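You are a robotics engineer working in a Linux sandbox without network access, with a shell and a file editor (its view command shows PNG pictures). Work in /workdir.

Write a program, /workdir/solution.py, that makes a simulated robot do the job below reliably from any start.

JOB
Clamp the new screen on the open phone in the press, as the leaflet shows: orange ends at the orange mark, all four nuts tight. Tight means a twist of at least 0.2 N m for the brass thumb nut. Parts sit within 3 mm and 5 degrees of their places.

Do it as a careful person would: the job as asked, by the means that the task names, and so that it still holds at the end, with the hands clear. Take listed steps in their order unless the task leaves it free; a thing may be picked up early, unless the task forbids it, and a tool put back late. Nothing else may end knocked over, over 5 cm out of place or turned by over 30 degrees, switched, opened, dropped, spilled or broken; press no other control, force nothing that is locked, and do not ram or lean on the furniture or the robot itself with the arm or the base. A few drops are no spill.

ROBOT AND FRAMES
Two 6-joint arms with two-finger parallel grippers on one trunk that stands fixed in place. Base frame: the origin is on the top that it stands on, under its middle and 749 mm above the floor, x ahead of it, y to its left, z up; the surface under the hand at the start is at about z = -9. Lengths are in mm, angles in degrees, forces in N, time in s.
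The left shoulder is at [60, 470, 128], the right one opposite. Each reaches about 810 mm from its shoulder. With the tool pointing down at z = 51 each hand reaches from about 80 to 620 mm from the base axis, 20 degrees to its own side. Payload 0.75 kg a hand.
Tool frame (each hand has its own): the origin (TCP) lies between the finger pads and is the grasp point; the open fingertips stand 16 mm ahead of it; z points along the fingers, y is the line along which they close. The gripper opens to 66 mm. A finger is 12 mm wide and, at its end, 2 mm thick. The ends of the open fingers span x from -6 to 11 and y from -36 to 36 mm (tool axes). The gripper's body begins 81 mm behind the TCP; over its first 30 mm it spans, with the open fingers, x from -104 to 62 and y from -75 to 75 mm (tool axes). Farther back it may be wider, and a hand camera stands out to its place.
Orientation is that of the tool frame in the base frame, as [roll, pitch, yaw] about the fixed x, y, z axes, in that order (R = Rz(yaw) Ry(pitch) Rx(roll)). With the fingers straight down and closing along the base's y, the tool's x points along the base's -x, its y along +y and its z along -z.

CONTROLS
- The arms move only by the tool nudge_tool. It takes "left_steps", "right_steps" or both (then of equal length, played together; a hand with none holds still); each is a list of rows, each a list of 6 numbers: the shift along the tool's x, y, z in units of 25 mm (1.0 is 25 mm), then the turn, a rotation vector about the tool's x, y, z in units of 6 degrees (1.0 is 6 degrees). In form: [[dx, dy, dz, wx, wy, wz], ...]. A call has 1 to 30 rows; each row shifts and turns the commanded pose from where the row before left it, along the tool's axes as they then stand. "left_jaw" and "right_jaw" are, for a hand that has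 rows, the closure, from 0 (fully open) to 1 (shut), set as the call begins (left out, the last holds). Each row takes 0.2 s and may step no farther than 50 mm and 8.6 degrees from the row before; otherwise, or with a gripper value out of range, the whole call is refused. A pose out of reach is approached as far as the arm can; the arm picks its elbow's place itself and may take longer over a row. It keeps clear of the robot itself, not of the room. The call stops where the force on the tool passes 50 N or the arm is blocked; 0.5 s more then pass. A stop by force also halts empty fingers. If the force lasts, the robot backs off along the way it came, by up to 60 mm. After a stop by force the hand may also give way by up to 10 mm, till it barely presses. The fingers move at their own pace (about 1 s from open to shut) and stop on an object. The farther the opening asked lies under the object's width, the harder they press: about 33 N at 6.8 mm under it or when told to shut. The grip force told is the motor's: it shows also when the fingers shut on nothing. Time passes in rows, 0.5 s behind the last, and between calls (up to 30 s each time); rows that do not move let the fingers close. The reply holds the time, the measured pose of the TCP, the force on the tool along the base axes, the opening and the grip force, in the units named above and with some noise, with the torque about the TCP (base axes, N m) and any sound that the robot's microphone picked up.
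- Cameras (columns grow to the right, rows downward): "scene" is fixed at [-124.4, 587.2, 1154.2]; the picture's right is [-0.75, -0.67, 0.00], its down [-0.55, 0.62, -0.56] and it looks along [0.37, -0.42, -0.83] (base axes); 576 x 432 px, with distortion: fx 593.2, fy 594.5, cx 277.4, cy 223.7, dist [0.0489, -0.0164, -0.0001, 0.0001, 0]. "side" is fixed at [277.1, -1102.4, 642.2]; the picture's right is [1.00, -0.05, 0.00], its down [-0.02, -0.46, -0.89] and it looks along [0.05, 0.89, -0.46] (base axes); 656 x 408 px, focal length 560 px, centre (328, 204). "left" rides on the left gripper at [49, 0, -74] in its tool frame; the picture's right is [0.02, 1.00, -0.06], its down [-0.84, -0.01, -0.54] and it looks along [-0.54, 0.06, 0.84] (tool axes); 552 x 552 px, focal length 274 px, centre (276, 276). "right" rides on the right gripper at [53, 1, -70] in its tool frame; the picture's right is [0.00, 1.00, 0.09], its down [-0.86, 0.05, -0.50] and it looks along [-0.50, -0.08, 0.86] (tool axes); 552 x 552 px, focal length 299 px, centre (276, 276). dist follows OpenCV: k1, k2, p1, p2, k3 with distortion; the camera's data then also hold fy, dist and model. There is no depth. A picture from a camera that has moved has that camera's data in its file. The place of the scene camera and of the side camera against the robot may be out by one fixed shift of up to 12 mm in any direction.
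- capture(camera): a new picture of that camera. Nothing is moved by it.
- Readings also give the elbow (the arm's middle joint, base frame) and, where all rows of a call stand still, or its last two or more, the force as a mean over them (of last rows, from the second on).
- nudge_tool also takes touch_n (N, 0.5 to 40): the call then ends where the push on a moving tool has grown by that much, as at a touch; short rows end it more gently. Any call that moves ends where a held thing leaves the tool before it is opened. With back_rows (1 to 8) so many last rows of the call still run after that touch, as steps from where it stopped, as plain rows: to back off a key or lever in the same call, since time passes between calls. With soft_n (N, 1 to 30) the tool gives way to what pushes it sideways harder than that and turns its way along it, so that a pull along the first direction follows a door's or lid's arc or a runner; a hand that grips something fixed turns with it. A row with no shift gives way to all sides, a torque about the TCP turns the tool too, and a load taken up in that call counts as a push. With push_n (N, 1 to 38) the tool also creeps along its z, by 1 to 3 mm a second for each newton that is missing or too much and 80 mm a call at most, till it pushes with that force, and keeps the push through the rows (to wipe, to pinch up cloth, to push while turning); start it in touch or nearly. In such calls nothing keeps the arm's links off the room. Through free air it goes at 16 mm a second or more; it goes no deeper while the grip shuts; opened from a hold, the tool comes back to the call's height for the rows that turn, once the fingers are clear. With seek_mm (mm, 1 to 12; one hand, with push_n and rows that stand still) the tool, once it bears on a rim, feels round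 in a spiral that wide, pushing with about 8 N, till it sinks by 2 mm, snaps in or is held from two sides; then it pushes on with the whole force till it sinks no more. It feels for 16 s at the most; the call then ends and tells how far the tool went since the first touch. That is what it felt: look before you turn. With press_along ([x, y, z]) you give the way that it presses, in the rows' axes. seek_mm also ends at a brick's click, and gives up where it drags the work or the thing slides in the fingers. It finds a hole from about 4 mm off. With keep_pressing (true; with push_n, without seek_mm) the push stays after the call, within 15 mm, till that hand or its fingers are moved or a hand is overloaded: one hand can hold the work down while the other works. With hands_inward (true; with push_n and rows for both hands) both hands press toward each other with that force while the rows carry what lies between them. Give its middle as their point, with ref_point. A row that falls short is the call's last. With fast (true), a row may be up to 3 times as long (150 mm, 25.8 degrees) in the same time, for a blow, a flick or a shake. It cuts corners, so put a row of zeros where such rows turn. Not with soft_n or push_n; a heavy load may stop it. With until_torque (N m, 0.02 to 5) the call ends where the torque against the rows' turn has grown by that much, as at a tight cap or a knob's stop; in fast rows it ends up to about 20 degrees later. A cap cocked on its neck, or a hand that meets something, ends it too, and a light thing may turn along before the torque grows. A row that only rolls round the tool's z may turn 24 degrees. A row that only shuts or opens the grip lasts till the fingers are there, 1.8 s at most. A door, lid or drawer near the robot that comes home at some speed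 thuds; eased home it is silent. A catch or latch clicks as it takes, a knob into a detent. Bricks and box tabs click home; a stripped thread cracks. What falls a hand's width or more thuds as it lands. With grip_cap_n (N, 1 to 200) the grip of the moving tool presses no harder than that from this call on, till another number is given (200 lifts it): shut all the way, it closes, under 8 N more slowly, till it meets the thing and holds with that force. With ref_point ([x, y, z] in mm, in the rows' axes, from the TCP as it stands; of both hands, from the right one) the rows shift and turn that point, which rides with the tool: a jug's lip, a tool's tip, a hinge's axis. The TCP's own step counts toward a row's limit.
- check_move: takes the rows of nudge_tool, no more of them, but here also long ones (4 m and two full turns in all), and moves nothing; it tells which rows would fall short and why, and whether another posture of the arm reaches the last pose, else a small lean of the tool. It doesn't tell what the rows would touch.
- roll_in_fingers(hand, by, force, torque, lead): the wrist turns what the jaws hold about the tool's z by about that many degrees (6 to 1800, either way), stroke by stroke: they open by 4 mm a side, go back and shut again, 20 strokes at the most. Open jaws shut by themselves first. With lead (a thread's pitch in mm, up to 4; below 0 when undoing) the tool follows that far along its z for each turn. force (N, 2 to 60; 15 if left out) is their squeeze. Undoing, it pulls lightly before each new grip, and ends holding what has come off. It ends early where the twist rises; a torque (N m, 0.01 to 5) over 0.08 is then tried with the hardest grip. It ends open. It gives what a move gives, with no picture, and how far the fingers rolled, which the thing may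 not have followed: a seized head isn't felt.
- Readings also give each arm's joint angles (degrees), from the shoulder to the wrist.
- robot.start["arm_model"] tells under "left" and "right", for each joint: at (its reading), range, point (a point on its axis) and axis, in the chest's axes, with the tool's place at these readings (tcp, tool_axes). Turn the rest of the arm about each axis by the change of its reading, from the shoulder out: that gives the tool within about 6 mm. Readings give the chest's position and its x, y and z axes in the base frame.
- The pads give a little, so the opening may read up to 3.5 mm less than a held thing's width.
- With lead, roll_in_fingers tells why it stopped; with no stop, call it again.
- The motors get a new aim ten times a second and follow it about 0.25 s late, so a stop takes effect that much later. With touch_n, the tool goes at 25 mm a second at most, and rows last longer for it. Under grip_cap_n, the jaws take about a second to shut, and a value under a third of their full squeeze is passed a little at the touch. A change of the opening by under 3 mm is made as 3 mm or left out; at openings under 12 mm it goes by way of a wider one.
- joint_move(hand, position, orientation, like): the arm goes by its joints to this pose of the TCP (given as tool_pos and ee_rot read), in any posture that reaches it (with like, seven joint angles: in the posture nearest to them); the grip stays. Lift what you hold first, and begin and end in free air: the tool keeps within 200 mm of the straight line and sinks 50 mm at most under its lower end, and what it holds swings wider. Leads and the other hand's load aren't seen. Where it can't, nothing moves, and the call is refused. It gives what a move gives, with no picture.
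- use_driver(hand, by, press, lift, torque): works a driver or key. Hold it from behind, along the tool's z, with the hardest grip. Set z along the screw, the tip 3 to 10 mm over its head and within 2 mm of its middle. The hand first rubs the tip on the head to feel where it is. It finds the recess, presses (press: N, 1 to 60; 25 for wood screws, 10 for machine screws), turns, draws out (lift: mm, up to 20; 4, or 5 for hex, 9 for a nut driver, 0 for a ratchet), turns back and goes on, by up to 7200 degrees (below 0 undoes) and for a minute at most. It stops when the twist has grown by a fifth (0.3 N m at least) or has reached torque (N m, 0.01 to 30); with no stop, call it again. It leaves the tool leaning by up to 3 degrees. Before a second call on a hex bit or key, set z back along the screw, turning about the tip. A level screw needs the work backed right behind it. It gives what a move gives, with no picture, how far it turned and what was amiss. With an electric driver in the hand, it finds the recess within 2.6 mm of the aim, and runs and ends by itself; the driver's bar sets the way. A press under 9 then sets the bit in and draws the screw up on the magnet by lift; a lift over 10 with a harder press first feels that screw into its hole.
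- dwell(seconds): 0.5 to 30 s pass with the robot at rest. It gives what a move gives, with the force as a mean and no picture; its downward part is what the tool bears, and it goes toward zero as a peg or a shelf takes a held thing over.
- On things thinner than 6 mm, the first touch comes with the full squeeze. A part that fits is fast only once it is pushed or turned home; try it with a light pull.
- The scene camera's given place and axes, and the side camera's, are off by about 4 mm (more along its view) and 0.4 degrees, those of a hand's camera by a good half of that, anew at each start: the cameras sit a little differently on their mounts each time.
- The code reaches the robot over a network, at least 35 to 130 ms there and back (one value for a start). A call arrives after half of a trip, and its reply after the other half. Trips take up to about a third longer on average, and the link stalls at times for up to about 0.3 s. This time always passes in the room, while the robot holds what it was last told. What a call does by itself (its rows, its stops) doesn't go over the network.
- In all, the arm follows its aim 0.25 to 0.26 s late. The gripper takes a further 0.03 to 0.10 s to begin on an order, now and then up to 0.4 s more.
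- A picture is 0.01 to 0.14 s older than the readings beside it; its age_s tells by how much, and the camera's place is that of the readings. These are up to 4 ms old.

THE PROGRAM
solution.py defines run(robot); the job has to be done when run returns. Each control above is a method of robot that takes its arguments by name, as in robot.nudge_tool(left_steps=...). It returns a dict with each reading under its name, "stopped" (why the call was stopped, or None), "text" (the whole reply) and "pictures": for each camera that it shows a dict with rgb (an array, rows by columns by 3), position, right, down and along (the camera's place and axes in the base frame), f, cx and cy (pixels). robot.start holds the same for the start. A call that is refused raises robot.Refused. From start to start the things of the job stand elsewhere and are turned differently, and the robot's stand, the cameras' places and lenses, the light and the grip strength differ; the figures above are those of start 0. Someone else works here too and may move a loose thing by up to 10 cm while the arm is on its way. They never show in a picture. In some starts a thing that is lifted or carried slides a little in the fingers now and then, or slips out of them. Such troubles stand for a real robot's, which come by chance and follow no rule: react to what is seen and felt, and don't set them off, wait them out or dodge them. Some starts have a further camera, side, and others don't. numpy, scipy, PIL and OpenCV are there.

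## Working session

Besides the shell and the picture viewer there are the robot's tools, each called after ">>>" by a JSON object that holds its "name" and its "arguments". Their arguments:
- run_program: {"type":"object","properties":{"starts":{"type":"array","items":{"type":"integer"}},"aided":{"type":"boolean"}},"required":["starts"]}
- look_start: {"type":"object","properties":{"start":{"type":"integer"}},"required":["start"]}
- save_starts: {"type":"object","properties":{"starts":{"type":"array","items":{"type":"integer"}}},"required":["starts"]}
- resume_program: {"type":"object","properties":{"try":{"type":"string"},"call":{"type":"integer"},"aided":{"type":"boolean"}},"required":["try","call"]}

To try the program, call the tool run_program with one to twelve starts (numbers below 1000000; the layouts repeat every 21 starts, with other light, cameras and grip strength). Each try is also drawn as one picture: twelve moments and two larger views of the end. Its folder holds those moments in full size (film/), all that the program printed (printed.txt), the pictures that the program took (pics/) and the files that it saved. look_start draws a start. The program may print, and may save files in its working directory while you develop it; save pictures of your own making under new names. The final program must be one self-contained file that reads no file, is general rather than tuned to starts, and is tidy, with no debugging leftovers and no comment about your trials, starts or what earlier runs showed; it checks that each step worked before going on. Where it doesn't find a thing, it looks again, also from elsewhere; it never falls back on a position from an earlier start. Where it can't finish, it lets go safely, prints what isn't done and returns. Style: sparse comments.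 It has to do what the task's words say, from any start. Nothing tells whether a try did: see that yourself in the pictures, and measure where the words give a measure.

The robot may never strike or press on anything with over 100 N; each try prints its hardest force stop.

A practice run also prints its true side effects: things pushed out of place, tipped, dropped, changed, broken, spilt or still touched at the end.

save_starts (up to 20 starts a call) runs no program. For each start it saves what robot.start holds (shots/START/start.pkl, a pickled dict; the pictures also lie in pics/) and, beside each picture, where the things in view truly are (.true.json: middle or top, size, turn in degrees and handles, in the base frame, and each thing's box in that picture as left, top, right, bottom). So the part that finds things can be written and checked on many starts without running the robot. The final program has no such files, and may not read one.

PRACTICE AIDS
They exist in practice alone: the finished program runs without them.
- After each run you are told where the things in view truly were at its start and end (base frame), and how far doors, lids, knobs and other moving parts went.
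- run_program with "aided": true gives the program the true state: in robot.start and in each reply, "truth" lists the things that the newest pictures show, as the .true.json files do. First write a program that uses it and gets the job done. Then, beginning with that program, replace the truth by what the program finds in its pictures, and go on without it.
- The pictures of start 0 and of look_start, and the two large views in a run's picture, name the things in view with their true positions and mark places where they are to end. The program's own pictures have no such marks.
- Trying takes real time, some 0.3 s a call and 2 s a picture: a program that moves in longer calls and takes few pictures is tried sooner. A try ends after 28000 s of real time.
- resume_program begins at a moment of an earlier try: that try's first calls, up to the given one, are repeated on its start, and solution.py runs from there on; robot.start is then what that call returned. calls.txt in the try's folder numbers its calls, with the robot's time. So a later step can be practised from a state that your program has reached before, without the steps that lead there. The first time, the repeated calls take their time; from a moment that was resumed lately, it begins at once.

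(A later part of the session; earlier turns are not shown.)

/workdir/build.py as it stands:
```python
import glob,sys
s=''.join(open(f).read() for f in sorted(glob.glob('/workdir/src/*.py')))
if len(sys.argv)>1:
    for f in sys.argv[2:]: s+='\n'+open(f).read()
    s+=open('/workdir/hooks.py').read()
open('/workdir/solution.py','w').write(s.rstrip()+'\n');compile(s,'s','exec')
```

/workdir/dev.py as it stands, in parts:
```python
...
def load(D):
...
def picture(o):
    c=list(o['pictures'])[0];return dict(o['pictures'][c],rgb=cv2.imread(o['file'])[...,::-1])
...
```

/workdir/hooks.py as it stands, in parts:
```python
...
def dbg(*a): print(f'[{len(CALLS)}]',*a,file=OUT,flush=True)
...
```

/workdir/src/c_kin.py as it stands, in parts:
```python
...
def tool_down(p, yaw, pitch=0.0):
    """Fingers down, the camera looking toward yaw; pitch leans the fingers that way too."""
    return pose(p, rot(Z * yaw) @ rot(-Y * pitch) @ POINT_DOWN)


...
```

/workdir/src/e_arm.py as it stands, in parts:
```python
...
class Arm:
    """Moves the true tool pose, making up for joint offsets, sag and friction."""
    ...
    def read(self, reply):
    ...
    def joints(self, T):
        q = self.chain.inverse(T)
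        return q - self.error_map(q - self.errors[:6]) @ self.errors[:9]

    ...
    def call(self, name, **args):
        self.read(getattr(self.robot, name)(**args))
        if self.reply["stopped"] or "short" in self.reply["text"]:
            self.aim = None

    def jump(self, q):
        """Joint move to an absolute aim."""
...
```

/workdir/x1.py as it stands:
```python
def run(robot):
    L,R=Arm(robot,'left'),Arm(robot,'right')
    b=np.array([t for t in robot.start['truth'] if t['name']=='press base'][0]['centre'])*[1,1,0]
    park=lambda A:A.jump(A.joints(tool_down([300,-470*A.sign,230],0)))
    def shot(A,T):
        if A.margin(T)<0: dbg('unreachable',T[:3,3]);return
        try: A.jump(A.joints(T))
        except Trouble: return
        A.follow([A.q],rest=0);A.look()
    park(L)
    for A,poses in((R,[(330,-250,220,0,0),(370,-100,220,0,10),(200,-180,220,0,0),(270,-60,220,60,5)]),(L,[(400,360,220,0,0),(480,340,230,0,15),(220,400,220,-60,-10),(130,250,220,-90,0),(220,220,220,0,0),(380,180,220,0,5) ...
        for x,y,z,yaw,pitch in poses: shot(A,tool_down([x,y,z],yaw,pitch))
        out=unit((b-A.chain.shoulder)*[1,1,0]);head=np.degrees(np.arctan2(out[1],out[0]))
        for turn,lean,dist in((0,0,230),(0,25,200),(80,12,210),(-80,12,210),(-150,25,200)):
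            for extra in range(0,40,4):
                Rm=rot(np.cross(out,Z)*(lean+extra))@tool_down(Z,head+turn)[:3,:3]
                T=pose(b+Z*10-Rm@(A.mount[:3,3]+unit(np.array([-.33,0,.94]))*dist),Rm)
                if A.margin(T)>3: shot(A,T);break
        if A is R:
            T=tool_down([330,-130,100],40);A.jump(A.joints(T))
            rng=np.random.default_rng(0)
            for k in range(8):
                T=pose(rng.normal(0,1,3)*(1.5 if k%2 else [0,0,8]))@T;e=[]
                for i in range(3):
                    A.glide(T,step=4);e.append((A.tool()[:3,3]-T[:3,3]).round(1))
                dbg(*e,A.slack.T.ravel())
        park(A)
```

```bash
cd /workdir; cat > x2.py <<'E'
def run(robot):
    A=Arm(robot,'right')
    A.sag=lambda q:0*q
    T=tool_down([520,-470,130],0);A.jump(A.joints(T))
    def series(d,n,pre):
        d=np.array(d,float);u=d/[25,25,25,6,6,6]
        A.call('nudge_tool',right_steps=[(u*pre/5).tolist()]*5+[[0]*6]*2)
        o=[]
        for i in range(n):
            A.call('nudge_tool',right_steps=[u.tolist()]);o.append(np.r_[A.reply['right_tool_pos'],A.q])
        o=np.diff(o,axis=0);dbg(d)
        for k,nm in enumerate('x y z q1 q2 q3 q4 q5 q6'.split()):
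            v=np.round(o[:,k]*(10 if k<3 else 100)).astype(int)
            if np.abs(v).max()>(1 if k<3 else 4): dbg('  ',nm,v)
    series([.2,0,0,0,0,0],24,100)
    series([0,.2,0,0,0,0],24,100)
    series([0,0,.2,0,0,0],24,200)
    series([0,0,0,0,0,.1],24,30)
    series([0,0,0,0,.1,0],24,40)
E
python3 build.py dev x2.py
```

```text
(no output)
```

>>> {"name": "run_program", "arguments": {"starts": [3]}}

```text
start 3: the program ran to its end; ended at 100 s after 126 calls; force stops 0; side effects: none; picture: runs/009_start3/film.png
truly, at the start (base frame, mm): press base middle [343.0, 36.0, 26.0], turned -88.0 degrees; blue end nest middle [653.0, 293.0, 10.0], turned -77.0 degrees; blue end nest middle [356.0, 302.0, 10.0], turned -7.0 degrees; red bed block middle [444.0, 340.0, -1.0], turned 157.0 degrees; open phone body middle [272.0, -231.0, 10.0], turned 100.0 degrees; new screen middle [359.0, -204.0, 8.0], turned -92.0 degrees; green rubber pad middle [483.0, 20.0, -1.0], turned -91.0 degrees; pressure plate middle [441.0, -184.0, 10.0], turned 88.0 degrees; black cross bar middle [218.0, -27.0, 0.0], turned -8.0 degrees; black cross bar middle [234.0, 399.0, 0.0], turned 6.0 degrees; brass thumb nut middle [251.0, 200.0, 2.0], turned -85.0 degrees; brass thumb nut middle [199.0, 210.0, 2.0], turned -67.0 degrees; brass thumb nut middle [293.0, 267.0, 2.0], turned 82.0 degrees; brass thumb nut middle [452.0, 278.0, 2.0], turned -136.0 degrees; ribbed rest middle [357.0, -207.0, 1.0], turned -76.0 degrees; leaflet middle [639.0, 25.0, 132.0], turned -90.0 degrees
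truly, at the end (base frame, mm): press base middle [343.0, 36.0, 26.0], turned -88.0 degrees; blue end nest middle [653.0, 293.0, 10.0], turned -77.0 degrees; blue end nest middle [356.0, 302.0, 10.0], turned -7.0 degrees; red bed block middle [444.0, 340.0, -1.0], turned 157.0 degrees; open phone body middle [272.0, -231.0, 10.0], turned 100.0 degrees; new screen middle [359.0, -204.0, 8.0], turned -92.0 degrees; green rubber pad middle [483.0, 20.0, -1.0], turned -91.0 degrees; pressure plate middle [441.0, -184.0, 10.0], turned 88.0 degrees; black cross bar middle [218.0, -27.0, 0.0], turned -8.0 degrees; black cross bar middle [234.0, 399.0, 0.0], turned 6.0 degrees; brass thumb nut middle [251.0, 200.0, 2.0], turned -85.0 degrees; brass thumb nut middle [199.0, 210.0, 2.0], turned -67.0 degrees; brass thumb nut middle [293.0, 267.0, 2.0], turned 82.0 degrees; brass thumb nut middle [452.0, 278.0, 2.0], turned -136.0 degrees; phone frame middle [408.0, -431.0, 11.0], turned -83.0 degrees; green main board middle [337.0, -487.0, 8.0], turned -83.0 degrees
```

```bash
cd /workdir; D=$(ls -d runs/* | tail -1); cat $D/out.txt | tr -s ' '
```

```text
[26] [0.2 0. 0. 0. 0. 0. ]
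[26] x [ 0 -6 0 -5 0 -3 0 0 -10 2 -5 -3 -6 0 0 0 0 -8 -3 0 0 -2 0]
[26] y [ 0 -2 0 0 0 0 0 0 1 0 0 -1 0 0 0 0 0 1 1 0 0 0 0]
[26] z [ 0 3 0 4 0 3 0 0 2 -1 -1 5 -10 0 0 0 0 5 -1 0 0 4 0]
[26] q2 [ 0 -12 0 -12 0 -7 0 0 -19 3 -9 -9 2 0 0 0 0 -17 -2 0 0 -14 0]
[26] q3 [ 0 12 0 10 0 5 0 0 25 -3 15 4 17 0 0 0 0 17 5 0 0 13 0]
[26] q5 [ 0 1 0 1 0 2 0 0 -5 -2 -7 4 -6 0 0 0 0 1 1 0 0 -10 0]
[51] [0. 0.2 0. 0. 0. 0. ]
[51] x [ 0 0 0 0 0 2 -2 0 0 1 -3 0 0 0 -1 1 -1 0 -6 0 0 0 0]
[51] y [ 0 0 0 0 0 11 4 0 0 0 5 4 0 0 1 0 11 0 1 3 0 0 0]
[51] z [ 1 0 0 0 0 0 0 0 0 0 2 0 0 0 -1 0 -2 0 2 0 0 0 0]
[51] q1 [ 0 0 0 0 0 14 6 0 0 0 6 7 0 0 2 0 14 0 2 3 0 0 0]
[51] q5 [ 1 0 0 0 0 -2 9 0 0 -5 8 0 0 0 0 -5 -1 0 17 0 0 0 0]
[51] q6 [ 0 0 0 0 0 17 8 0 0 0 3 9 0 0 1 0 12 0 11 1 0 0 0]
[76] [0. 0. 0.2 0. 0. 0. ]
[76] x [ 1 0 -13 -1 0 0 -1 0 6 0 0 0 0 0 5 -3 0 0 -3 -10 1 0 0]
[76] y [ 0 -1 0 0 0 -1 2 0 -2 0 0 0 0 0 0 0 0 0 2 -2 0 0 1]
[76] z [ -4 -3 -18 -1 0 0 -17 0 0 0 0 -1 0 0 0 -3 0 -1 -5 -11 0 0 0]
[76] q2 [ 6 1 3 -1 0 0 24 0 0 0 0 1 0 0 0 0 0 1 -1 -3 1 0 0]
[76] q3 [-2 4 32 4 0 0 -2 0 -1 0 0 0 0 0 0 6 0 0 12 27 -1 0 0]
[76] q5 [ -2 -7 -12 -3 0 0 0 0 -16 0 0 -1 0 0 -14 -2 0 -1 -9 -12 -1 0 0]
[76] q6 [ 0 0 0 0 0 0 1 0 -1 0 0 0 0 0 0 0 0 0 1 -5 0 0 0]
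[101] [0. 0. 0. 0. 0. 0.1]
[101] x [ 0 0 -9 0 0 0 5 0 0 0 4 0 1 0 0 -8 12 1 0 -1 -5 0 -8]
[101] y [ 0 0 2 0 0 0 0 0 0 0 -2 1 -1 1 0 0 3 0 0 1 0 0 -1]
[101] z [ 0 0 0 -5 0 0 -5 1 -1 0 0 0 0 0 0 0 -4 -1 0 -2 0 0 -1]
[101] q2 [ 0 0 -2 7 0 0 5 1 1 0 -2 0 1 0 0 -1 4 2 0 -2 -3 0 0]
[101] q3 [ 0 0 3 -1 0 0 3 -3 0 0 2 0 -1 0 0 2 2 -1 0 8 5 0 2]
[101] q4 [ 0 0 4 0 0 0 -8 0 0 0 -5 2 0 0 0 1 8 0 0 0 1 0 1]
[101] q5 [ 0 0 21 -1 0 0 -20 5 -1 0 -15 0 -1 0 0 20 -39 -1 0 -8 8 0 20]
[101] q6 [ 0 0 35 0 0 0 63 0 0 0 61 5 0 0 0 0 19 0 0 0 30 0 -1]
[126] [0. 0. 0. 0. 0.1 0. ]
[126] x [-4 0 0 0 8 -1 0 0 0 0 -5 0 8 -1 0 0 5 -1 0 0 0 0 -6]
[126] y [-5 0 0 0 2 1 0 0 0 0 -5 0 0 -2 0 0 1 0 0 0 0 0 0]
[126] z [-7 0 0 0 -7 1 0 0 0 0 -4 1 6 1 0 0 -1 0 0 0 0 0 5]
[126] q1 [-2 0 0 0 1 1 0 0 0 0 -6 0 -1 -2 0 0 1 0 0 0 0 0 -1]
[126] q2 [12 0 0 0 52 0 0 0 0 0 29 -1 9 2 0 0 45 1 0 0 0 0 20]
[126] q3 [ -3 0 0 0 -65 -2 0 0 0 0 -34 0 -27 -4 0 0 -66 -2 0 0 0 0 -38]
[126] q4 [-9 0 0 0 3 1 0 0 0 0 -2 0 0 -1 0 0 0 0 0 0 0 0 3]
[126] q5 [14 0 0 0 64 6 0 0 0 0 60 1 16 9 0 0 74 5 0 0 0 0 70]
[126] q6 [ 0 0 0 0 -10 1 0 0 0 0 -8 0 0 -1 0 0 0 0 0 0 0 0 -1]
[126] cpu 0 t 100.4
```

```bash
cd /workdir
python3 - <<'E'
s=open('x1.py').read()
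a=s.index("        if A is R:");b=s.index("        park(A)")
open('x1.py','w').write(s[:a]+s[b:])
E
python3 build.py dev x1.py
```

```text
(no output)
```

>>> {"name": "run_program", "arguments": {"starts": [1,4,5,7,8,10,13,15,16,18], "aided": true}}

```text
start 1: the program ran to its end; ended at 64 s after 66 calls; force stops 0; side effects: none; picture: runs/010_start1/film.png
truly, at the start (base frame, mm): press base middle [293.0, 77.0, 25.0], turned 93.0 degrees; blue end nest middle [183.0, -7.0, 8.0], turned -144.0 degrees; blue end nest middle [28.0, 316.0, 8.0], turned -161.0 degrees; red bed block middle [122.0, 88.0, -2.0], turned -69.0 degrees; open phone body middle [259.0, -181.0, 9.0], turned -90.0 degrees; new screen middle [342.0, -173.0, 7.0], turned 106.0 degrees; green rubber pad middle [417.0, 55.0, -2.0], turned -73.0 degrees; pressure plate middle [441.0, -162.0, 9.0], turned 115.0 degrees; black cross bar middle [252.0, 252.0, -2.0], turned -70.0 degrees; black cross bar middle [266.0, 438.0, -2.0], turned 32.0 degrees; brass thumb nut middle [205.0, 290.0, 1.0], turned 82.0 degrees; brass thumb nut middle [89.0, 340.0, 1.0], turned 159.0 degrees; brass thumb nut middle [358.0, 288.0, 1.0], turned 173.0 degrees; brass thumb nut middle [175.0, 377.0, 1.0], turned -23.0 degrees; green main board middle [401.0, -454.0, 7.0], turned -67.0 degrees; brown link board middle [326.0, -439.0, 5.0], turned -67.0 degrees
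truly, at the end (base frame, mm): press base middle [293.0, 77.0, 25.0], turned 93.0 degrees; blue end nest middle [183.0, -7.0, 8.0], turned -144.0 degrees; blue end nest middle [28.0, 316.0, 8.0], turned -161.0 degrees; red bed block middle [122.0, 88.0, -2.0], turned -69.0 degrees; open phone body middle [259.0, -181.0, 9.0], turned -90.0 degrees; new screen middle [342.0, -173.0, 7.0], turned 106.0 degrees; green rubber pad middle [417.0, 55.0, -2.0], turned -73.0 degrees; pressure plate middle [441.0, -162.0, 9.0], turned 115.0 degrees; black cross bar middle [252.0, 252.0, -2.0], turned -70.0 degrees; black cross bar middle [266.0, 438.0, -2.0], turned 32.0 degrees; brass thumb nut middle [205.0, 290.0, 1.0], turned 82.0 degrees; brass thumb nut middle [89.0, 340.0, 1.0], turned 159.0 degrees; brass thumb nut middle [358.0, 288.0, 1.0], turned 173.0 degrees; brass thumb nut middle [175.0, 377.0, 1.0], turned -23.0 degrees; white sim reader middle [295.0, -494.0, 6.0], turned -67.0 degrees; brown link board middle [326.0, -439.0, 5.0], turned -67.0 degrees

start 4: the program ran to its end; ended at 64 s after 66 calls; force stops 0; side effects: none; picture: runs/010_start4/film.png
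truly, at the start (base frame, mm): press base middle [244.0, 12.0, 27.0], turned -77.0 degrees; blue end nest middle [492.0, 246.0, 11.0], turned -73.0 degrees; blue end nest middle [388.0, 412.0, 11.0], turned 5.0 degrees; red bed block middle [343.0, 130.0, 1.0], turned 38.0 degrees; open phone body middle [443.0, -220.0, 11.0], turned -64.0 degrees; new screen middle [348.0, -212.0, 9.0], turned 82.0 degrees; green rubber pad middle [488.0, 6.0, 1.0], turned -97.0 degrees; pressure plate middle [256.0, -210.0, 11.0], turned -75.0 degrees; black cross bar middle [397.0, -28.0, 2.0], turned -164.0 degrees; black cross bar middle [552.0, 322.0, 2.0], turned 122.0 degrees; brass thumb nut middle [280.0, 163.0, 4.0], turned -68.0 degrees; brass thumb nut middle [209.0, 219.0, 4.0], turned 27.0 degrees; brass thumb nut middle [355.0, 303.0, 4.0], turned 160.0 degrees; brass thumb nut middle [308.0, 331.0, 4.0], turned -17.0 degrees; ribbed rest middle [350.0, -213.0, 3.0], turned -91.0 degrees; leaflet middle [630.0, -18.0, 123.0], turned -96.0 degrees
truly, at the end (base frame, mm): press base middle [244.0, 12.0, 27.0], turned -77.0 degrees; blue end nest middle [492.0, 246.0, 11.0], turned -73.0 degrees; blue end nest middle [388.0, 412.0, 11.0], turned 5.0 degrees; red bed block middle [343.0, 130.0, 1.0], turned 38.0 degrees; open phone body middle [443.0, -220.0, 11.0], turned -64.0 degrees; new screen middle [348.0, -212.0, 9.0], turned 82.0 degrees; green rubber pad middle [488.0, 6.0, 1.0], turned -97.0 degrees; pressure plate middle [256.0, -210.0, 11.0], turned -75.0 degrees; black cross bar middle [397.0, -28.0, 2.0], turned -164.0 degrees; black cross bar middle [552.0, 322.0, 2.0], turned 122.0 degrees; brass thumb nut middle [280.0, 163.0, 4.0], turned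 -68.0 degrees; brass thumb nut middle [209.0, 219.0, 4.0], turned 27.0 degrees; brass thumb nut middle [355.0, 303.0, 4.0], turned 160.0 degrees; brass thumb nut middle [308.0, 331.0, 4.0], turned -17.0 degrees; brown link board middle [287.0, -452.0, 10.0], turned -71.0 degrees; green main board middle [367.0, -469.0, 11.0], turned -71.0 degrees

start 5: the program ran to its end; ended at 65 s after 66 calls; force stops 0; side effects: none; picture: runs/010_start5/film.png
truly, at the start (base frame, mm): press base middle [235.0, 20.0, 23.0], turned 13.0 degrees; blue end nest middle [276.0, 169.0, 6.0], turned -60.0 degrees; blue end nest middle [431.0, 215.0, 6.0], turned 56.0 degrees; red bed block middle [468.0, 352.0, -5.0], turned 97.0 degrees; open phone body middle [316.0, -234.0, 6.0], turned 103.0 degrees; new screen middle [389.0, -196.0, 4.0], turned -77.0 degrees; green rubber pad middle [468.0, -3.0, -5.0], turned -68.0 degrees; pressure plate middle [474.0, -164.0, 6.0], turned -65.0 degrees; black cross bar middle [314.0, 454.0, -5.0], turned 16.0 degrees; black cross bar middle [162.0, 182.0, -5.0], turned 19.0 degrees; brass thumb nut middle [81.0, 298.0, -2.0], turned -80.0 degrees; brass thumb nut middle [151.0, 318.0, -2.0], turned -52.0 degrees; brass thumb nut middle [267.0, 232.0, -2.0], turned -111.0 degrees; brass thumb nut middle [303.0, 278.0, -2.0], turned 74.0 degrees; green main board middle [424.0, -475.0, 4.0], turned -70.0 degrees; brown link board middle [343.0, -453.0, 2.0], turned -70.0 degrees
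truly, at the end (base frame, mm): press base middle [235.0, 20.0, 23.0], turned 13.0 degrees; blue end nest middle [276.0, 169.0, 6.0], turned -60.0 degrees; blue end nest middle [431.0, 215.0, 6.0], turned 56.0 degrees; red bed block middle [468.0, 352.0, -5.0], turned 97.0 degrees; open phone body middle [316.0, -234.0, 6.0], turned 103.0 degrees; new screen middle [389.0, -196.0, 4.0], turned -77.0 degrees; green rubber pad middle [468.0, -3.0, -5.0], turned -68.0 degrees; pressure plate middle [474.0, -164.0, 6.0], turned -65.0 degrees; black cross bar middle [314.0, 454.0, -5.0], turned 16.0 degrees; black cross bar middle [162.0, 182.0, -5.0], turned 19.0 degrees; brass thumb nut middle [81.0, 298.0, -2.0], turned -80.0 degrees; brass thumb nut middle [151.0, 318.0, -2.0], turned -52.0 degrees; brass thumb nut middle [267.0, 232.0, -2.0], turned -111.0 degrees; brass thumb nut middle [303.0, 278.0, -2.0], turned 74.0 degrees; white sim reader middle [306.0, -512.0, 3.0], turned -70.0 degrees; brown link board middle [343.0, -453.0, 2.0], turned -70.0 degrees

start 7: the program ran to its end; ended at 62 s after 66 calls; force stops 0; side effects: none; picture: runs/010_start7/film.png
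truly, at the start (base frame, mm): press base middle [272.0, 36.0, 27.0], turned -152.0 degrees; blue end nest middle [47.0, 150.0, 10.0], turned -14.0 degrees; blue end nest middle [529.0, 275.0, 10.0], turned -82.0 degrees; red bed block middle [397.0, 98.0, -1.0], turned 150.0 degrees; open phone body middle [264.0, -217.0, 10.0], turned -107.0 degrees; new screen middle [350.0, -229.0, 8.0], turned -99.0 degrees; green rubber pad middle [468.0, -40.0, -1.0], turned -93.0 degrees; pressure plate middle [443.0, -237.0, 10.0], turned -70.0 degrees; black cross bar middle [381.0, -65.0, 0.0], turned -166.0 degrees; black cross bar middle [450.0, 188.0, 0.0], turned 7.0 degrees; brass thumb nut middle [331.0, 258.0, 2.0], turned -41.0 degrees; brass thumb nut middle [158.0, 362.0, 2.0], turned -143.0 degrees; brass thumb nut middle [393.0, 202.0, 2.0], turned 126.0 degrees; brass thumb nut middle [223.0, 263.0, 2.0], turned -176.0 degrees; ribbed rest middle [352.0, -227.0, 1.0], turned -96.0 degrees; frame glue carton middle [651.0, 336.0, 41.0], turned -64.0 degrees
truly, at the end (base frame, mm): press base middle [272.0, 36.0, 27.0], turned -152.0 degrees; blue end nest middle [47.0, 150.0, 10.0], turned -14.0 degrees; blue end nest middle [529.0, 275.0, 10.0], turned -82.0 degrees; red bed block middle [397.0, 98.0, -1.0], turned 150.0 degrees; open phone body middle [264.0, -217.0, 10.0], turned -107.0 degrees; new screen middle [350.0, -229.0, 8.0], turned -99.0 degrees; green rubber pad middle [468.0, -40.0, -1.0], turned -93.0 degrees; pressure plate middle [443.0, -237.0, 10.0], turned -70.0 degrees; black cross bar middle [381.0, -65.0, 0.0], turned -166.0 degrees; black cross bar middle [450.0, 188.0, 0.0], turned 7.0 degrees; brass thumb nut middle [331.0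, 258.0, 2.0], turned -41.0 degrees; brass thumb nut middle [158.0, 362.0, 2.0], turned -143.0 degrees; brass thumb nut middle [393.0, 202.0, 2.0], turned 126.0 degrees; brass thumb nut middle [223.0, 263.0, 2.0], turned -176.0 degrees; brown link board middle [303.0, -428.0, 7.0], turned -114.0 degrees; green main board middle [350.0, -498.0, 8.0], turned -114.0 degrees

start 8: the program ran to its end; ended at 69 s after 66 calls; force stops 0; side effects: none; picture: runs/010_start8/film.png
truly, at the start (base frame, mm): press base middle [280.0, 91.0, 25.0], turned -81.0 degrees; blue end nest middle [351.0, 365.0, 8.0], turned -29.0 degrees; blue end nest middle [439.0, 348.0, 8.0], turned -131.0 degrees; red bed block middle [406.0, 258.0, -2.0], turned -120.0 degrees; open phone body middle [237.0, -162.0, 8.0], turned -88.0 degrees; new screen middle [325.0, -176.0, 5.0], turned 82.0 degrees; green rubber pad middle [403.0, 69.0, -2.0], turned -96.0 degrees; pressure plate middle [423.0, -182.0, 7.0], turned -96.0 degrees; black cross bar middle [132.0, -11.0, -2.0], turned -41.0 degrees; black cross bar middle [36.0, 296.0, -2.0], turned -119.0 degrees; brass thumb nut middle [228.0, 319.0, 1.0], turned -72.0 degrees; brass thumb nut middle [173.0, 353.0, 1.0], turned -76.0 degrees; brass thumb nut middle [205.0, 249.0, 1.0], turned -155.0 degrees; brass thumb nut middle [236.0, 418.0, 1.0], turned 21.0 degrees; green main board middle [375.0, -453.0, 8.0], turned -95.0 degrees; phone frame middle [455.0, -415.0, 11.0], turned -95.0 degrees
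truly, at the end (base frame, mm): press base middle [280.0, 91.0, 25.0], turned -81.0 degrees; blue end nest middle [351.0, 365.0, 8.0], turned -29.0 degrees; blue end nest middle [439.0, 348.0, 8.0], turned -131.0 degrees; red bed block middle [406.0, 258.0, -2.0], turned -120.0 degrees; open phone body middle [237.0, -162.0, 8.0], turned -88.0 degrees; new screen middle [325.0, -176.0, 5.0], turned 82.0 degrees; green rubber pad middle [403.0, 69.0, -2.0], turned -96.0 degrees; pressure plate middle [423.0, -182.0, 7.0], turned -96.0 degrees; black cross bar middle [132.0, -11.0, -2.0], turned -41.0 degrees; black cross bar middle [36.0, 296.0, -2.0], turned -119.0 degrees; brass thumb nut middle [228.0, 319.0, 1.0], turned -72.0 degrees; brass thumb nut middle [173.0, 353.0, 1.0], turned -76.0 degrees; brass thumb nut middle [205.0, 249.0, 1.0], turned -155.0 degrees; brass thumb nut middle [236.0, 418.0, 1.0], turned 21.0 degrees; white sim reader middle [256.0, -437.0, 7.0], turned -95.0 degrees; brown link board middle [313.0, -402.0, 6.0], turned -95.0 degrees

start 10: the program ran to its end; ended at 66 s after 66 calls; force stops 0; side effects: none; picture: runs/010_start10/film.png
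truly, at the start (base frame, mm): press base middle [369.0, -19.0, 33.0], turned -95.0 degrees; blue end nest middle [263.0, 168.0, 15.0], turned -81.0 degrees; blue end nest middle [539.0, 241.0, 15.0], turned -168.0 degrees; red bed block middle [434.0, 342.0, 3.0], turned 85.0 degrees; open phone body middle [242.0, -192.0, 13.0], turned 77.0 degrees; new screen middle [339.0, -213.0, 11.0], turned 83.0 degrees; green rubber pad middle [482.0, -45.0, 3.0], turned -95.0 degrees; pressure plate middle [436.0, -222.0, 13.0], turned -98.0 degrees; black cross bar middle [237.0, -1.0, 4.0], turned -176.0 degrees; black cross bar middle [395.0, 131.0, 4.0], turned 98.0 degrees; brass thumb nut middle [127.0, 241.0, 7.0], turned 162.0 degrees; brass thumb nut middle [265.0, 281.0, 7.0], turned -3.0 degrees; brass thumb nut middle [384.0, 261.0, 7.0], turned -125.0 degrees; brass thumb nut middle [455.0, 214.0, 7.0], turned 24.0 degrees; ribbed rest middle [337.0, -208.0, 4.0], turned -97.0 degrees; frame glue carton middle [613.0, 385.0, 45.0], turned -31.0 degrees
truly, at the end (base frame, mm): press base middle [369.0, -19.0, 33.0], turned -95.0 degrees; blue end nest middle [263.0, 168.0, 15.0], turned -81.0 degrees; blue end nest middle [539.0, 241.0, 15.0], turned -168.0 degrees; red bed block middle [434.0, 342.0, 3.0], turned 85.0 degrees; open phone body middle [242.0, -192.0, 13.0], turned 77.0 degrees; new screen middle [339.0, -213.0, 11.0], turned 83.0 degrees; green rubber pad middle [482.0, -45.0, 3.0], turned -95.0 degrees; pressure plate middle [436.0, -222.0, 13.0], turned -98.0 degrees; black cross bar middle [237.0, -1.0, 4.0], turned -176.0 degrees; black cross bar middle [395.0, 131.0, 4.0], turned 98.0 degrees; brass thumb nut middle [127.0, 241.0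, 7.0], turned 162.0 degrees; brass thumb nut middle [265.0, 281.0, 7.0], turned -3.0 degrees; brass thumb nut middle [384.0, 261.0, 7.0], turned -125.0 degrees; brass thumb nut middle [455.0, 214.0, 7.0], turned 24.0 degrees; brown link board middle [290.0, -440.0, 10.0], turned -79.0 degrees; white sim reader middle [247.0, -492.0, 11.0], turned -79.0 degrees

start 13: the program ran to its end; ended at 64 s after 66 calls; force stops 0; side effects: none; picture: runs/010_start13/film.png
truly, at the start (base frame, mm): press base middle [256.0, 83.0, 30.0], turned 169.0 degrees; blue end nest middle [318.0, -96.0, 12.0], turned -115.0 degrees; blue end nest middle [520.0, 182.0, 12.0], turned 6.0 degrees; red bed block middle [516.0, 328.0, 1.0], turned -158.0 degrees; open phone body middle [465.0, -226.0, 12.0], turned -74.0 degrees; new screen middle [360.0, -243.0, 9.0], turned 96.0 degrees; green rubber pad middle [444.0, -64.0, 1.0], turned -127.0 degrees; pressure plate middle [263.0, -254.0, 11.0], turned 76.0 degrees; black cross bar middle [416.0, 111.0, 2.0], turned 152.0 degrees; black cross bar middle [321.0, 386.0, 2.0], turned -100.0 degrees; brass thumb nut middle [238.0, 194.0, 4.0], turned 128.0 degrees; brass thumb nut middle [322.0, 340.0, 4.0], turned -154.0 degrees; brass thumb nut middle [391.0, 256.0, 4.0], turned 63.0 degrees; brass thumb nut middle [458.0, 362.0, 4.0], turned -141.0 degrees; ribbed rest middle [357.0, -247.0, 3.0], turned -88.0 degrees; leaflet middle [645.0, -7.0, 131.0], turned -99.0 degrees
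truly, at the end (base frame, mm): press base middle [256.0, 83.0, 30.0], turned 169.0 degrees; blue end nest middle [318.0, -96.0, 12.0], turned -115.0 degrees; blue end nest middle [520.0, 182.0, 12.0], turned 6.0 degrees; red bed block middle [516.0, 328.0, 1.0], turned -158.0 degrees; open phone body middle [465.0, -226.0, 12.0], turned -74.0 degrees; new screen middle [360.0, -243.0, 9.0], turned 96.0 degrees; green rubber pad middle [444.0, -64.0, 1.0], turned -127.0 degrees; pressure plate middle [263.0, -254.0, 11.0], turned 76.0 degrees; black cross bar middle [416.0, 111.0, 2.0], turned 152.0 degrees; black cross bar middle [321.0, 386.0, 2.0], turned -100.0 degrees; brass thumb nut middle [238.0, 194.0, 4.0], turned 128.0 degrees; brass thumb nut middle [322.0, 340.0, 4.0], turned -154.0 degrees; brass thumb nut middle [391.0, 256.0, 4.0], turned 63.0 degrees; brass thumb nut middle [458.0, 362.0, 4.0], turned -141.0 degrees; brown link board middle [284.0, -431.0, 8.0], turned -90.0 degrees; green main board middle [353.0, -474.0, 10.0], turned -90.0 degrees

start 15: the program ran to its end; ended at 65 s after 66 calls; force stops 0; side effects: none; picture: runs/010_start15/film.png
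truly, at the start (base frame, mm): press base middle [356.0, 127.0, 28.0], turned -115.0 degrees; blue end nest middle [546.0, 381.0, 10.0], turned 109.0 degrees; blue end nest middle [196.0, 165.0, 10.0], turned 73.0 degrees; red bed block middle [296.0, 301.0, -1.0], turned 88.0 degrees; open phone body middle [203.0, -111.0, 10.0], turned 107.0 degrees; new screen middle [292.0, -95.0, 8.0], turned 96.0 degrees; green rubber pad middle [479.0, 71.0, -1.0], turned -98.0 degrees; pressure plate middle [386.0, -83.0, 10.0], turned -86.0 degrees; black cross bar middle [382.0, 458.0, 0.0], turned -92.0 degrees; black cross bar middle [137.0, 280.0, 0.0], turned 8.0 degrees; brass thumb nut middle [231.0, 264.0, 2.0], turned -135.0 degrees; brass thumb nut middle [260.0, 427.0, 2.0], turned -153.0 degrees; brass thumb nut middle [510.0, 285.0, 2.0], turned 55.0 degrees; brass thumb nut middle [351.0, 352.0, 2.0], turned -9.0 degrees; phone frame middle [378.0, -358.0, 11.0], turned -102.0 degrees; green main board middle [292.0, -383.0, 8.0], turned -102.0 degrees
truly, at the end (base frame, mm): press base middle [356.0, 127.0, 28.0], turned -115.0 degrees; blue end nest middle [546.0, 381.0, 10.0], turned 109.0 degrees; blue end nest middle [196.0, 165.0, 10.0], turned 73.0 degrees; red bed block middle [296.0, 301.0, -1.0], turned 88.0 degrees; open phone body middle [203.0, -111.0, 10.0], turned 107.0 degrees; new screen middle [292.0, -95.0, 8.0], turned 96.0 degrees; green rubber pad middle [479.0, 71.0, -1.0], turned -98.0 degrees; pressure plate middle [386.0, -83.0, 10.0], turned -86.0 degrees; black cross bar middle [382.0, 458.0, 0.0], turned -92.0 degrees; black cross bar middle [137.0, 280.0, 0.0], turned 8.0 degrees; brass thumb nut middle [231.0, 264.0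, 2.0], turned -135.0 degrees; brass thumb nut middle [260.0, 427.0, 2.0], turned -153.0 degrees; brass thumb nut middle [510.0, 285.0, 2.0], turned 55.0 degrees; brass thumb nut middle [351.0, 352.0, 2.0], turned -9.0 degrees; green main board middle [292.0, -383.0, 8.0], turned -102.0 degrees; phone frame middle [378.0, -358.0, 11.0], turned -102.0 degrees

start 16: the program ran to its end; ended at 66 s after 66 calls; force stops 0; side effects: none; picture: runs/010_start16/film.png
truly, at the start (base frame, mm): press base middle [369.0, -11.0, 30.0], turned -86.0 degrees; blue end nest middle [226.0, 43.0, 12.0], turned 56.0 degrees; blue end nest middle [172.0, 233.0, 12.0], turned -131.0 degrees; red bed block middle [24.0, 207.0, 1.0], turned -98.0 degrees; open phone body middle [490.0, -263.0, 10.0], turned -83.0 degrees; new screen middle [403.0, -286.0, 8.0], turned 85.0 degrees; green rubber pad middle [483.0, -26.0, 1.0], turned -87.0 degrees; pressure plate middle [315.0, -299.0, 10.0], turned -84.0 degrees; black cross bar middle [406.0, 153.0, 1.0], turned 54.0 degrees; black cross bar middle [338.0, 432.0, 1.0], turned 147.0 degrees; brass thumb nut middle [260.0, 263.0, 4.0], turned -89.0 degrees; brass thumb nut middle [385.0, 235.0, 4.0], turned -80.0 degrees; brass thumb nut middle [225.0, 127.0, 4.0], turned 117.0 degrees; brass thumb nut middle [451.0, 239.0, 4.0], turned -43.0 degrees; leaflet middle [638.0, -5.0, 130.0], turned -87.0 degrees; ribbed rest middle [400.0, -286.0, 2.0], turned -84.0 degrees
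truly, at the end (base frame, mm): press base middle [369.0, -11.0, 30.0], turned -86.0 degrees; blue end nest middle [226.0, 43.0, 12.0], turned 56.0 degrees; blue end nest middle [172.0, 233.0, 12.0], turned -131.0 degrees; red bed block middle [24.0, 207.0, 1.0], turned -98.0 degrees; open phone body middle [490.0, -263.0, 10.0], turned -83.0 degrees; new screen middle [403.0, -286.0, 8.0], turned 85.0 degrees; green rubber pad middle [483.0, -26.0, 1.0], turned -87.0 degrees; pressure plate middle [315.0, -299.0, 10.0], turned -84.0 degrees; black cross bar middle [406.0, 153.0, 1.0], turned 54.0 degrees; black cross bar middle [338.0, 432.0, 1.0], turned 147.0 degrees; brass thumb nut middle [260.0, 263.0, 4.0], turned -89.0 degrees; brass thumb nut middle [385.0, 235.0, 4.0], turned -80.0 degrees; brass thumb nut middle [225.0, 127.0, 4.0], turned 117.0 degrees; brass thumb nut middle [451.0, 239.0, 4.0], turned -43.0 degrees; silver shield can middle [288.0, -440.0, 9.0], turned -86.0 degrees; brown link board middle [344.0, -478.0, 7.0], turned -86.0 degrees

start 18: the program ran to its end; ended at 63 s after 66 calls; force stops 0; side effects: none; picture: runs/010_start18/film.png
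truly, at the start (base frame, mm): press base middle [377.0, -42.0, 32.0], turned -84.0 degrees; blue end nest middle [437.0, 163.0, 14.0], turned 124.0 degrees; blue end nest middle [443.0, 291.0, 14.0], turned 168.0 degrees; red bed block middle [203.0, 81.0, 3.0], turned -139.0 degrees; open phone body middle [476.0, -248.0, 14.0], turned -83.0 degrees; new screen middle [364.0, -255.0, 11.0], turned 97.0 degrees; green rubber pad middle [488.0, -1.0, 3.0], turned -84.0 degrees; pressure plate middle [283.0, -269.0, 13.0], turned 93.0 degrees; black cross bar middle [201.0, 361.0, 4.0], turned 96.0 degrees; black cross bar middle [174.0, -91.0, 4.0], turned -94.0 degrees; brass thumb nut middle [304.0, 99.0, 7.0], turned -44.0 degrees; brass thumb nut middle [117.0, 176.0, 7.0], turned 9.0 degrees; brass thumb nut middle [297.0, 173.0, 7.0], turned 156.0 degrees; brass thumb nut middle [391.0, 356.0, 7.0], turned -55.0 degrees; ribbed rest middle [368.0, -257.0, 5.0], turned -83.0 degrees; leaflet middle [644.0, -4.0, 135.0], turned -87.0 degrees
truly, at the end (base frame, mm): press base middle [377.0, -42.0, 32.0], turned -84.0 degrees; blue end nest middle [437.0, 163.0, 14.0], turned 124.0 degrees; blue end nest middle [443.0, 291.0, 14.0], turned 168.0 degrees; red bed block middle [203.0, 81.0, 3.0], turned -139.0 degrees; open phone body middle [476.0, -248.0, 14.0], turned -83.0 degrees; new screen middle [364.0, -255.0, 11.0], turned 97.0 degrees; green rubber pad middle [488.0, -1.0, 3.0], turned -84.0 degrees; pressure plate middle [283.0, -269.0, 13.0], turned 93.0 degrees; black cross bar middle [201.0, 361.0, 4.0], turned 96.0 degrees; black cross bar middle [174.0, -91.0, 4.0], turned -94.0 degrees; brass thumb nut middle [304.0, 99.0, 7.0], turned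 -44.0 degrees; brass thumb nut middle [117.0, 176.0, 7.0], turned 9.0 degrees; brass thumb nut middle [297.0, 173.0, 7.0], turned 156.0 degrees; brass thumb nut middle [391.0, 356.0, 7.0], turned -55.0 degrees; silver shield can middle [316.0, -440.0, 12.0], turned -92.0 degrees; white sim reader middle [314.0, -518.0, 12.0], turned -92.0 degrees
```

```bash
cd /workdir; tail -n 5 runs/01*/out.txt | grep -v '^$' | tr '\n' ' '
```

```text
==> runs/010_start1/out.txt <== [66] cpu 1 t 64.4 ==> runs/010_start10/out.txt <== [66] cpu 1 t 66.1 ==> runs/010_start13/out.txt <== [66] cpu 1 t 63.5 ==> runs/010_start15/out.txt <== [66] cpu 1 t 65.0 ==> runs/010_start16/out.txt <== [66] cpu 0 t 66.2 ==> runs/010_start18/out.txt <== [66] cpu 1 t 63.4 ==> runs/010_start4/out.txt <== [66] cpu 0 t 63.6 ==> runs/010_start5/out.txt <== [66] cpu 0 t 64.9 ==> runs/010_start7/out.txt <== [66] cpu 0 t 62.3 ==> runs/010_start8/out.txt <== [66] cpu 0 t 69.0 
```

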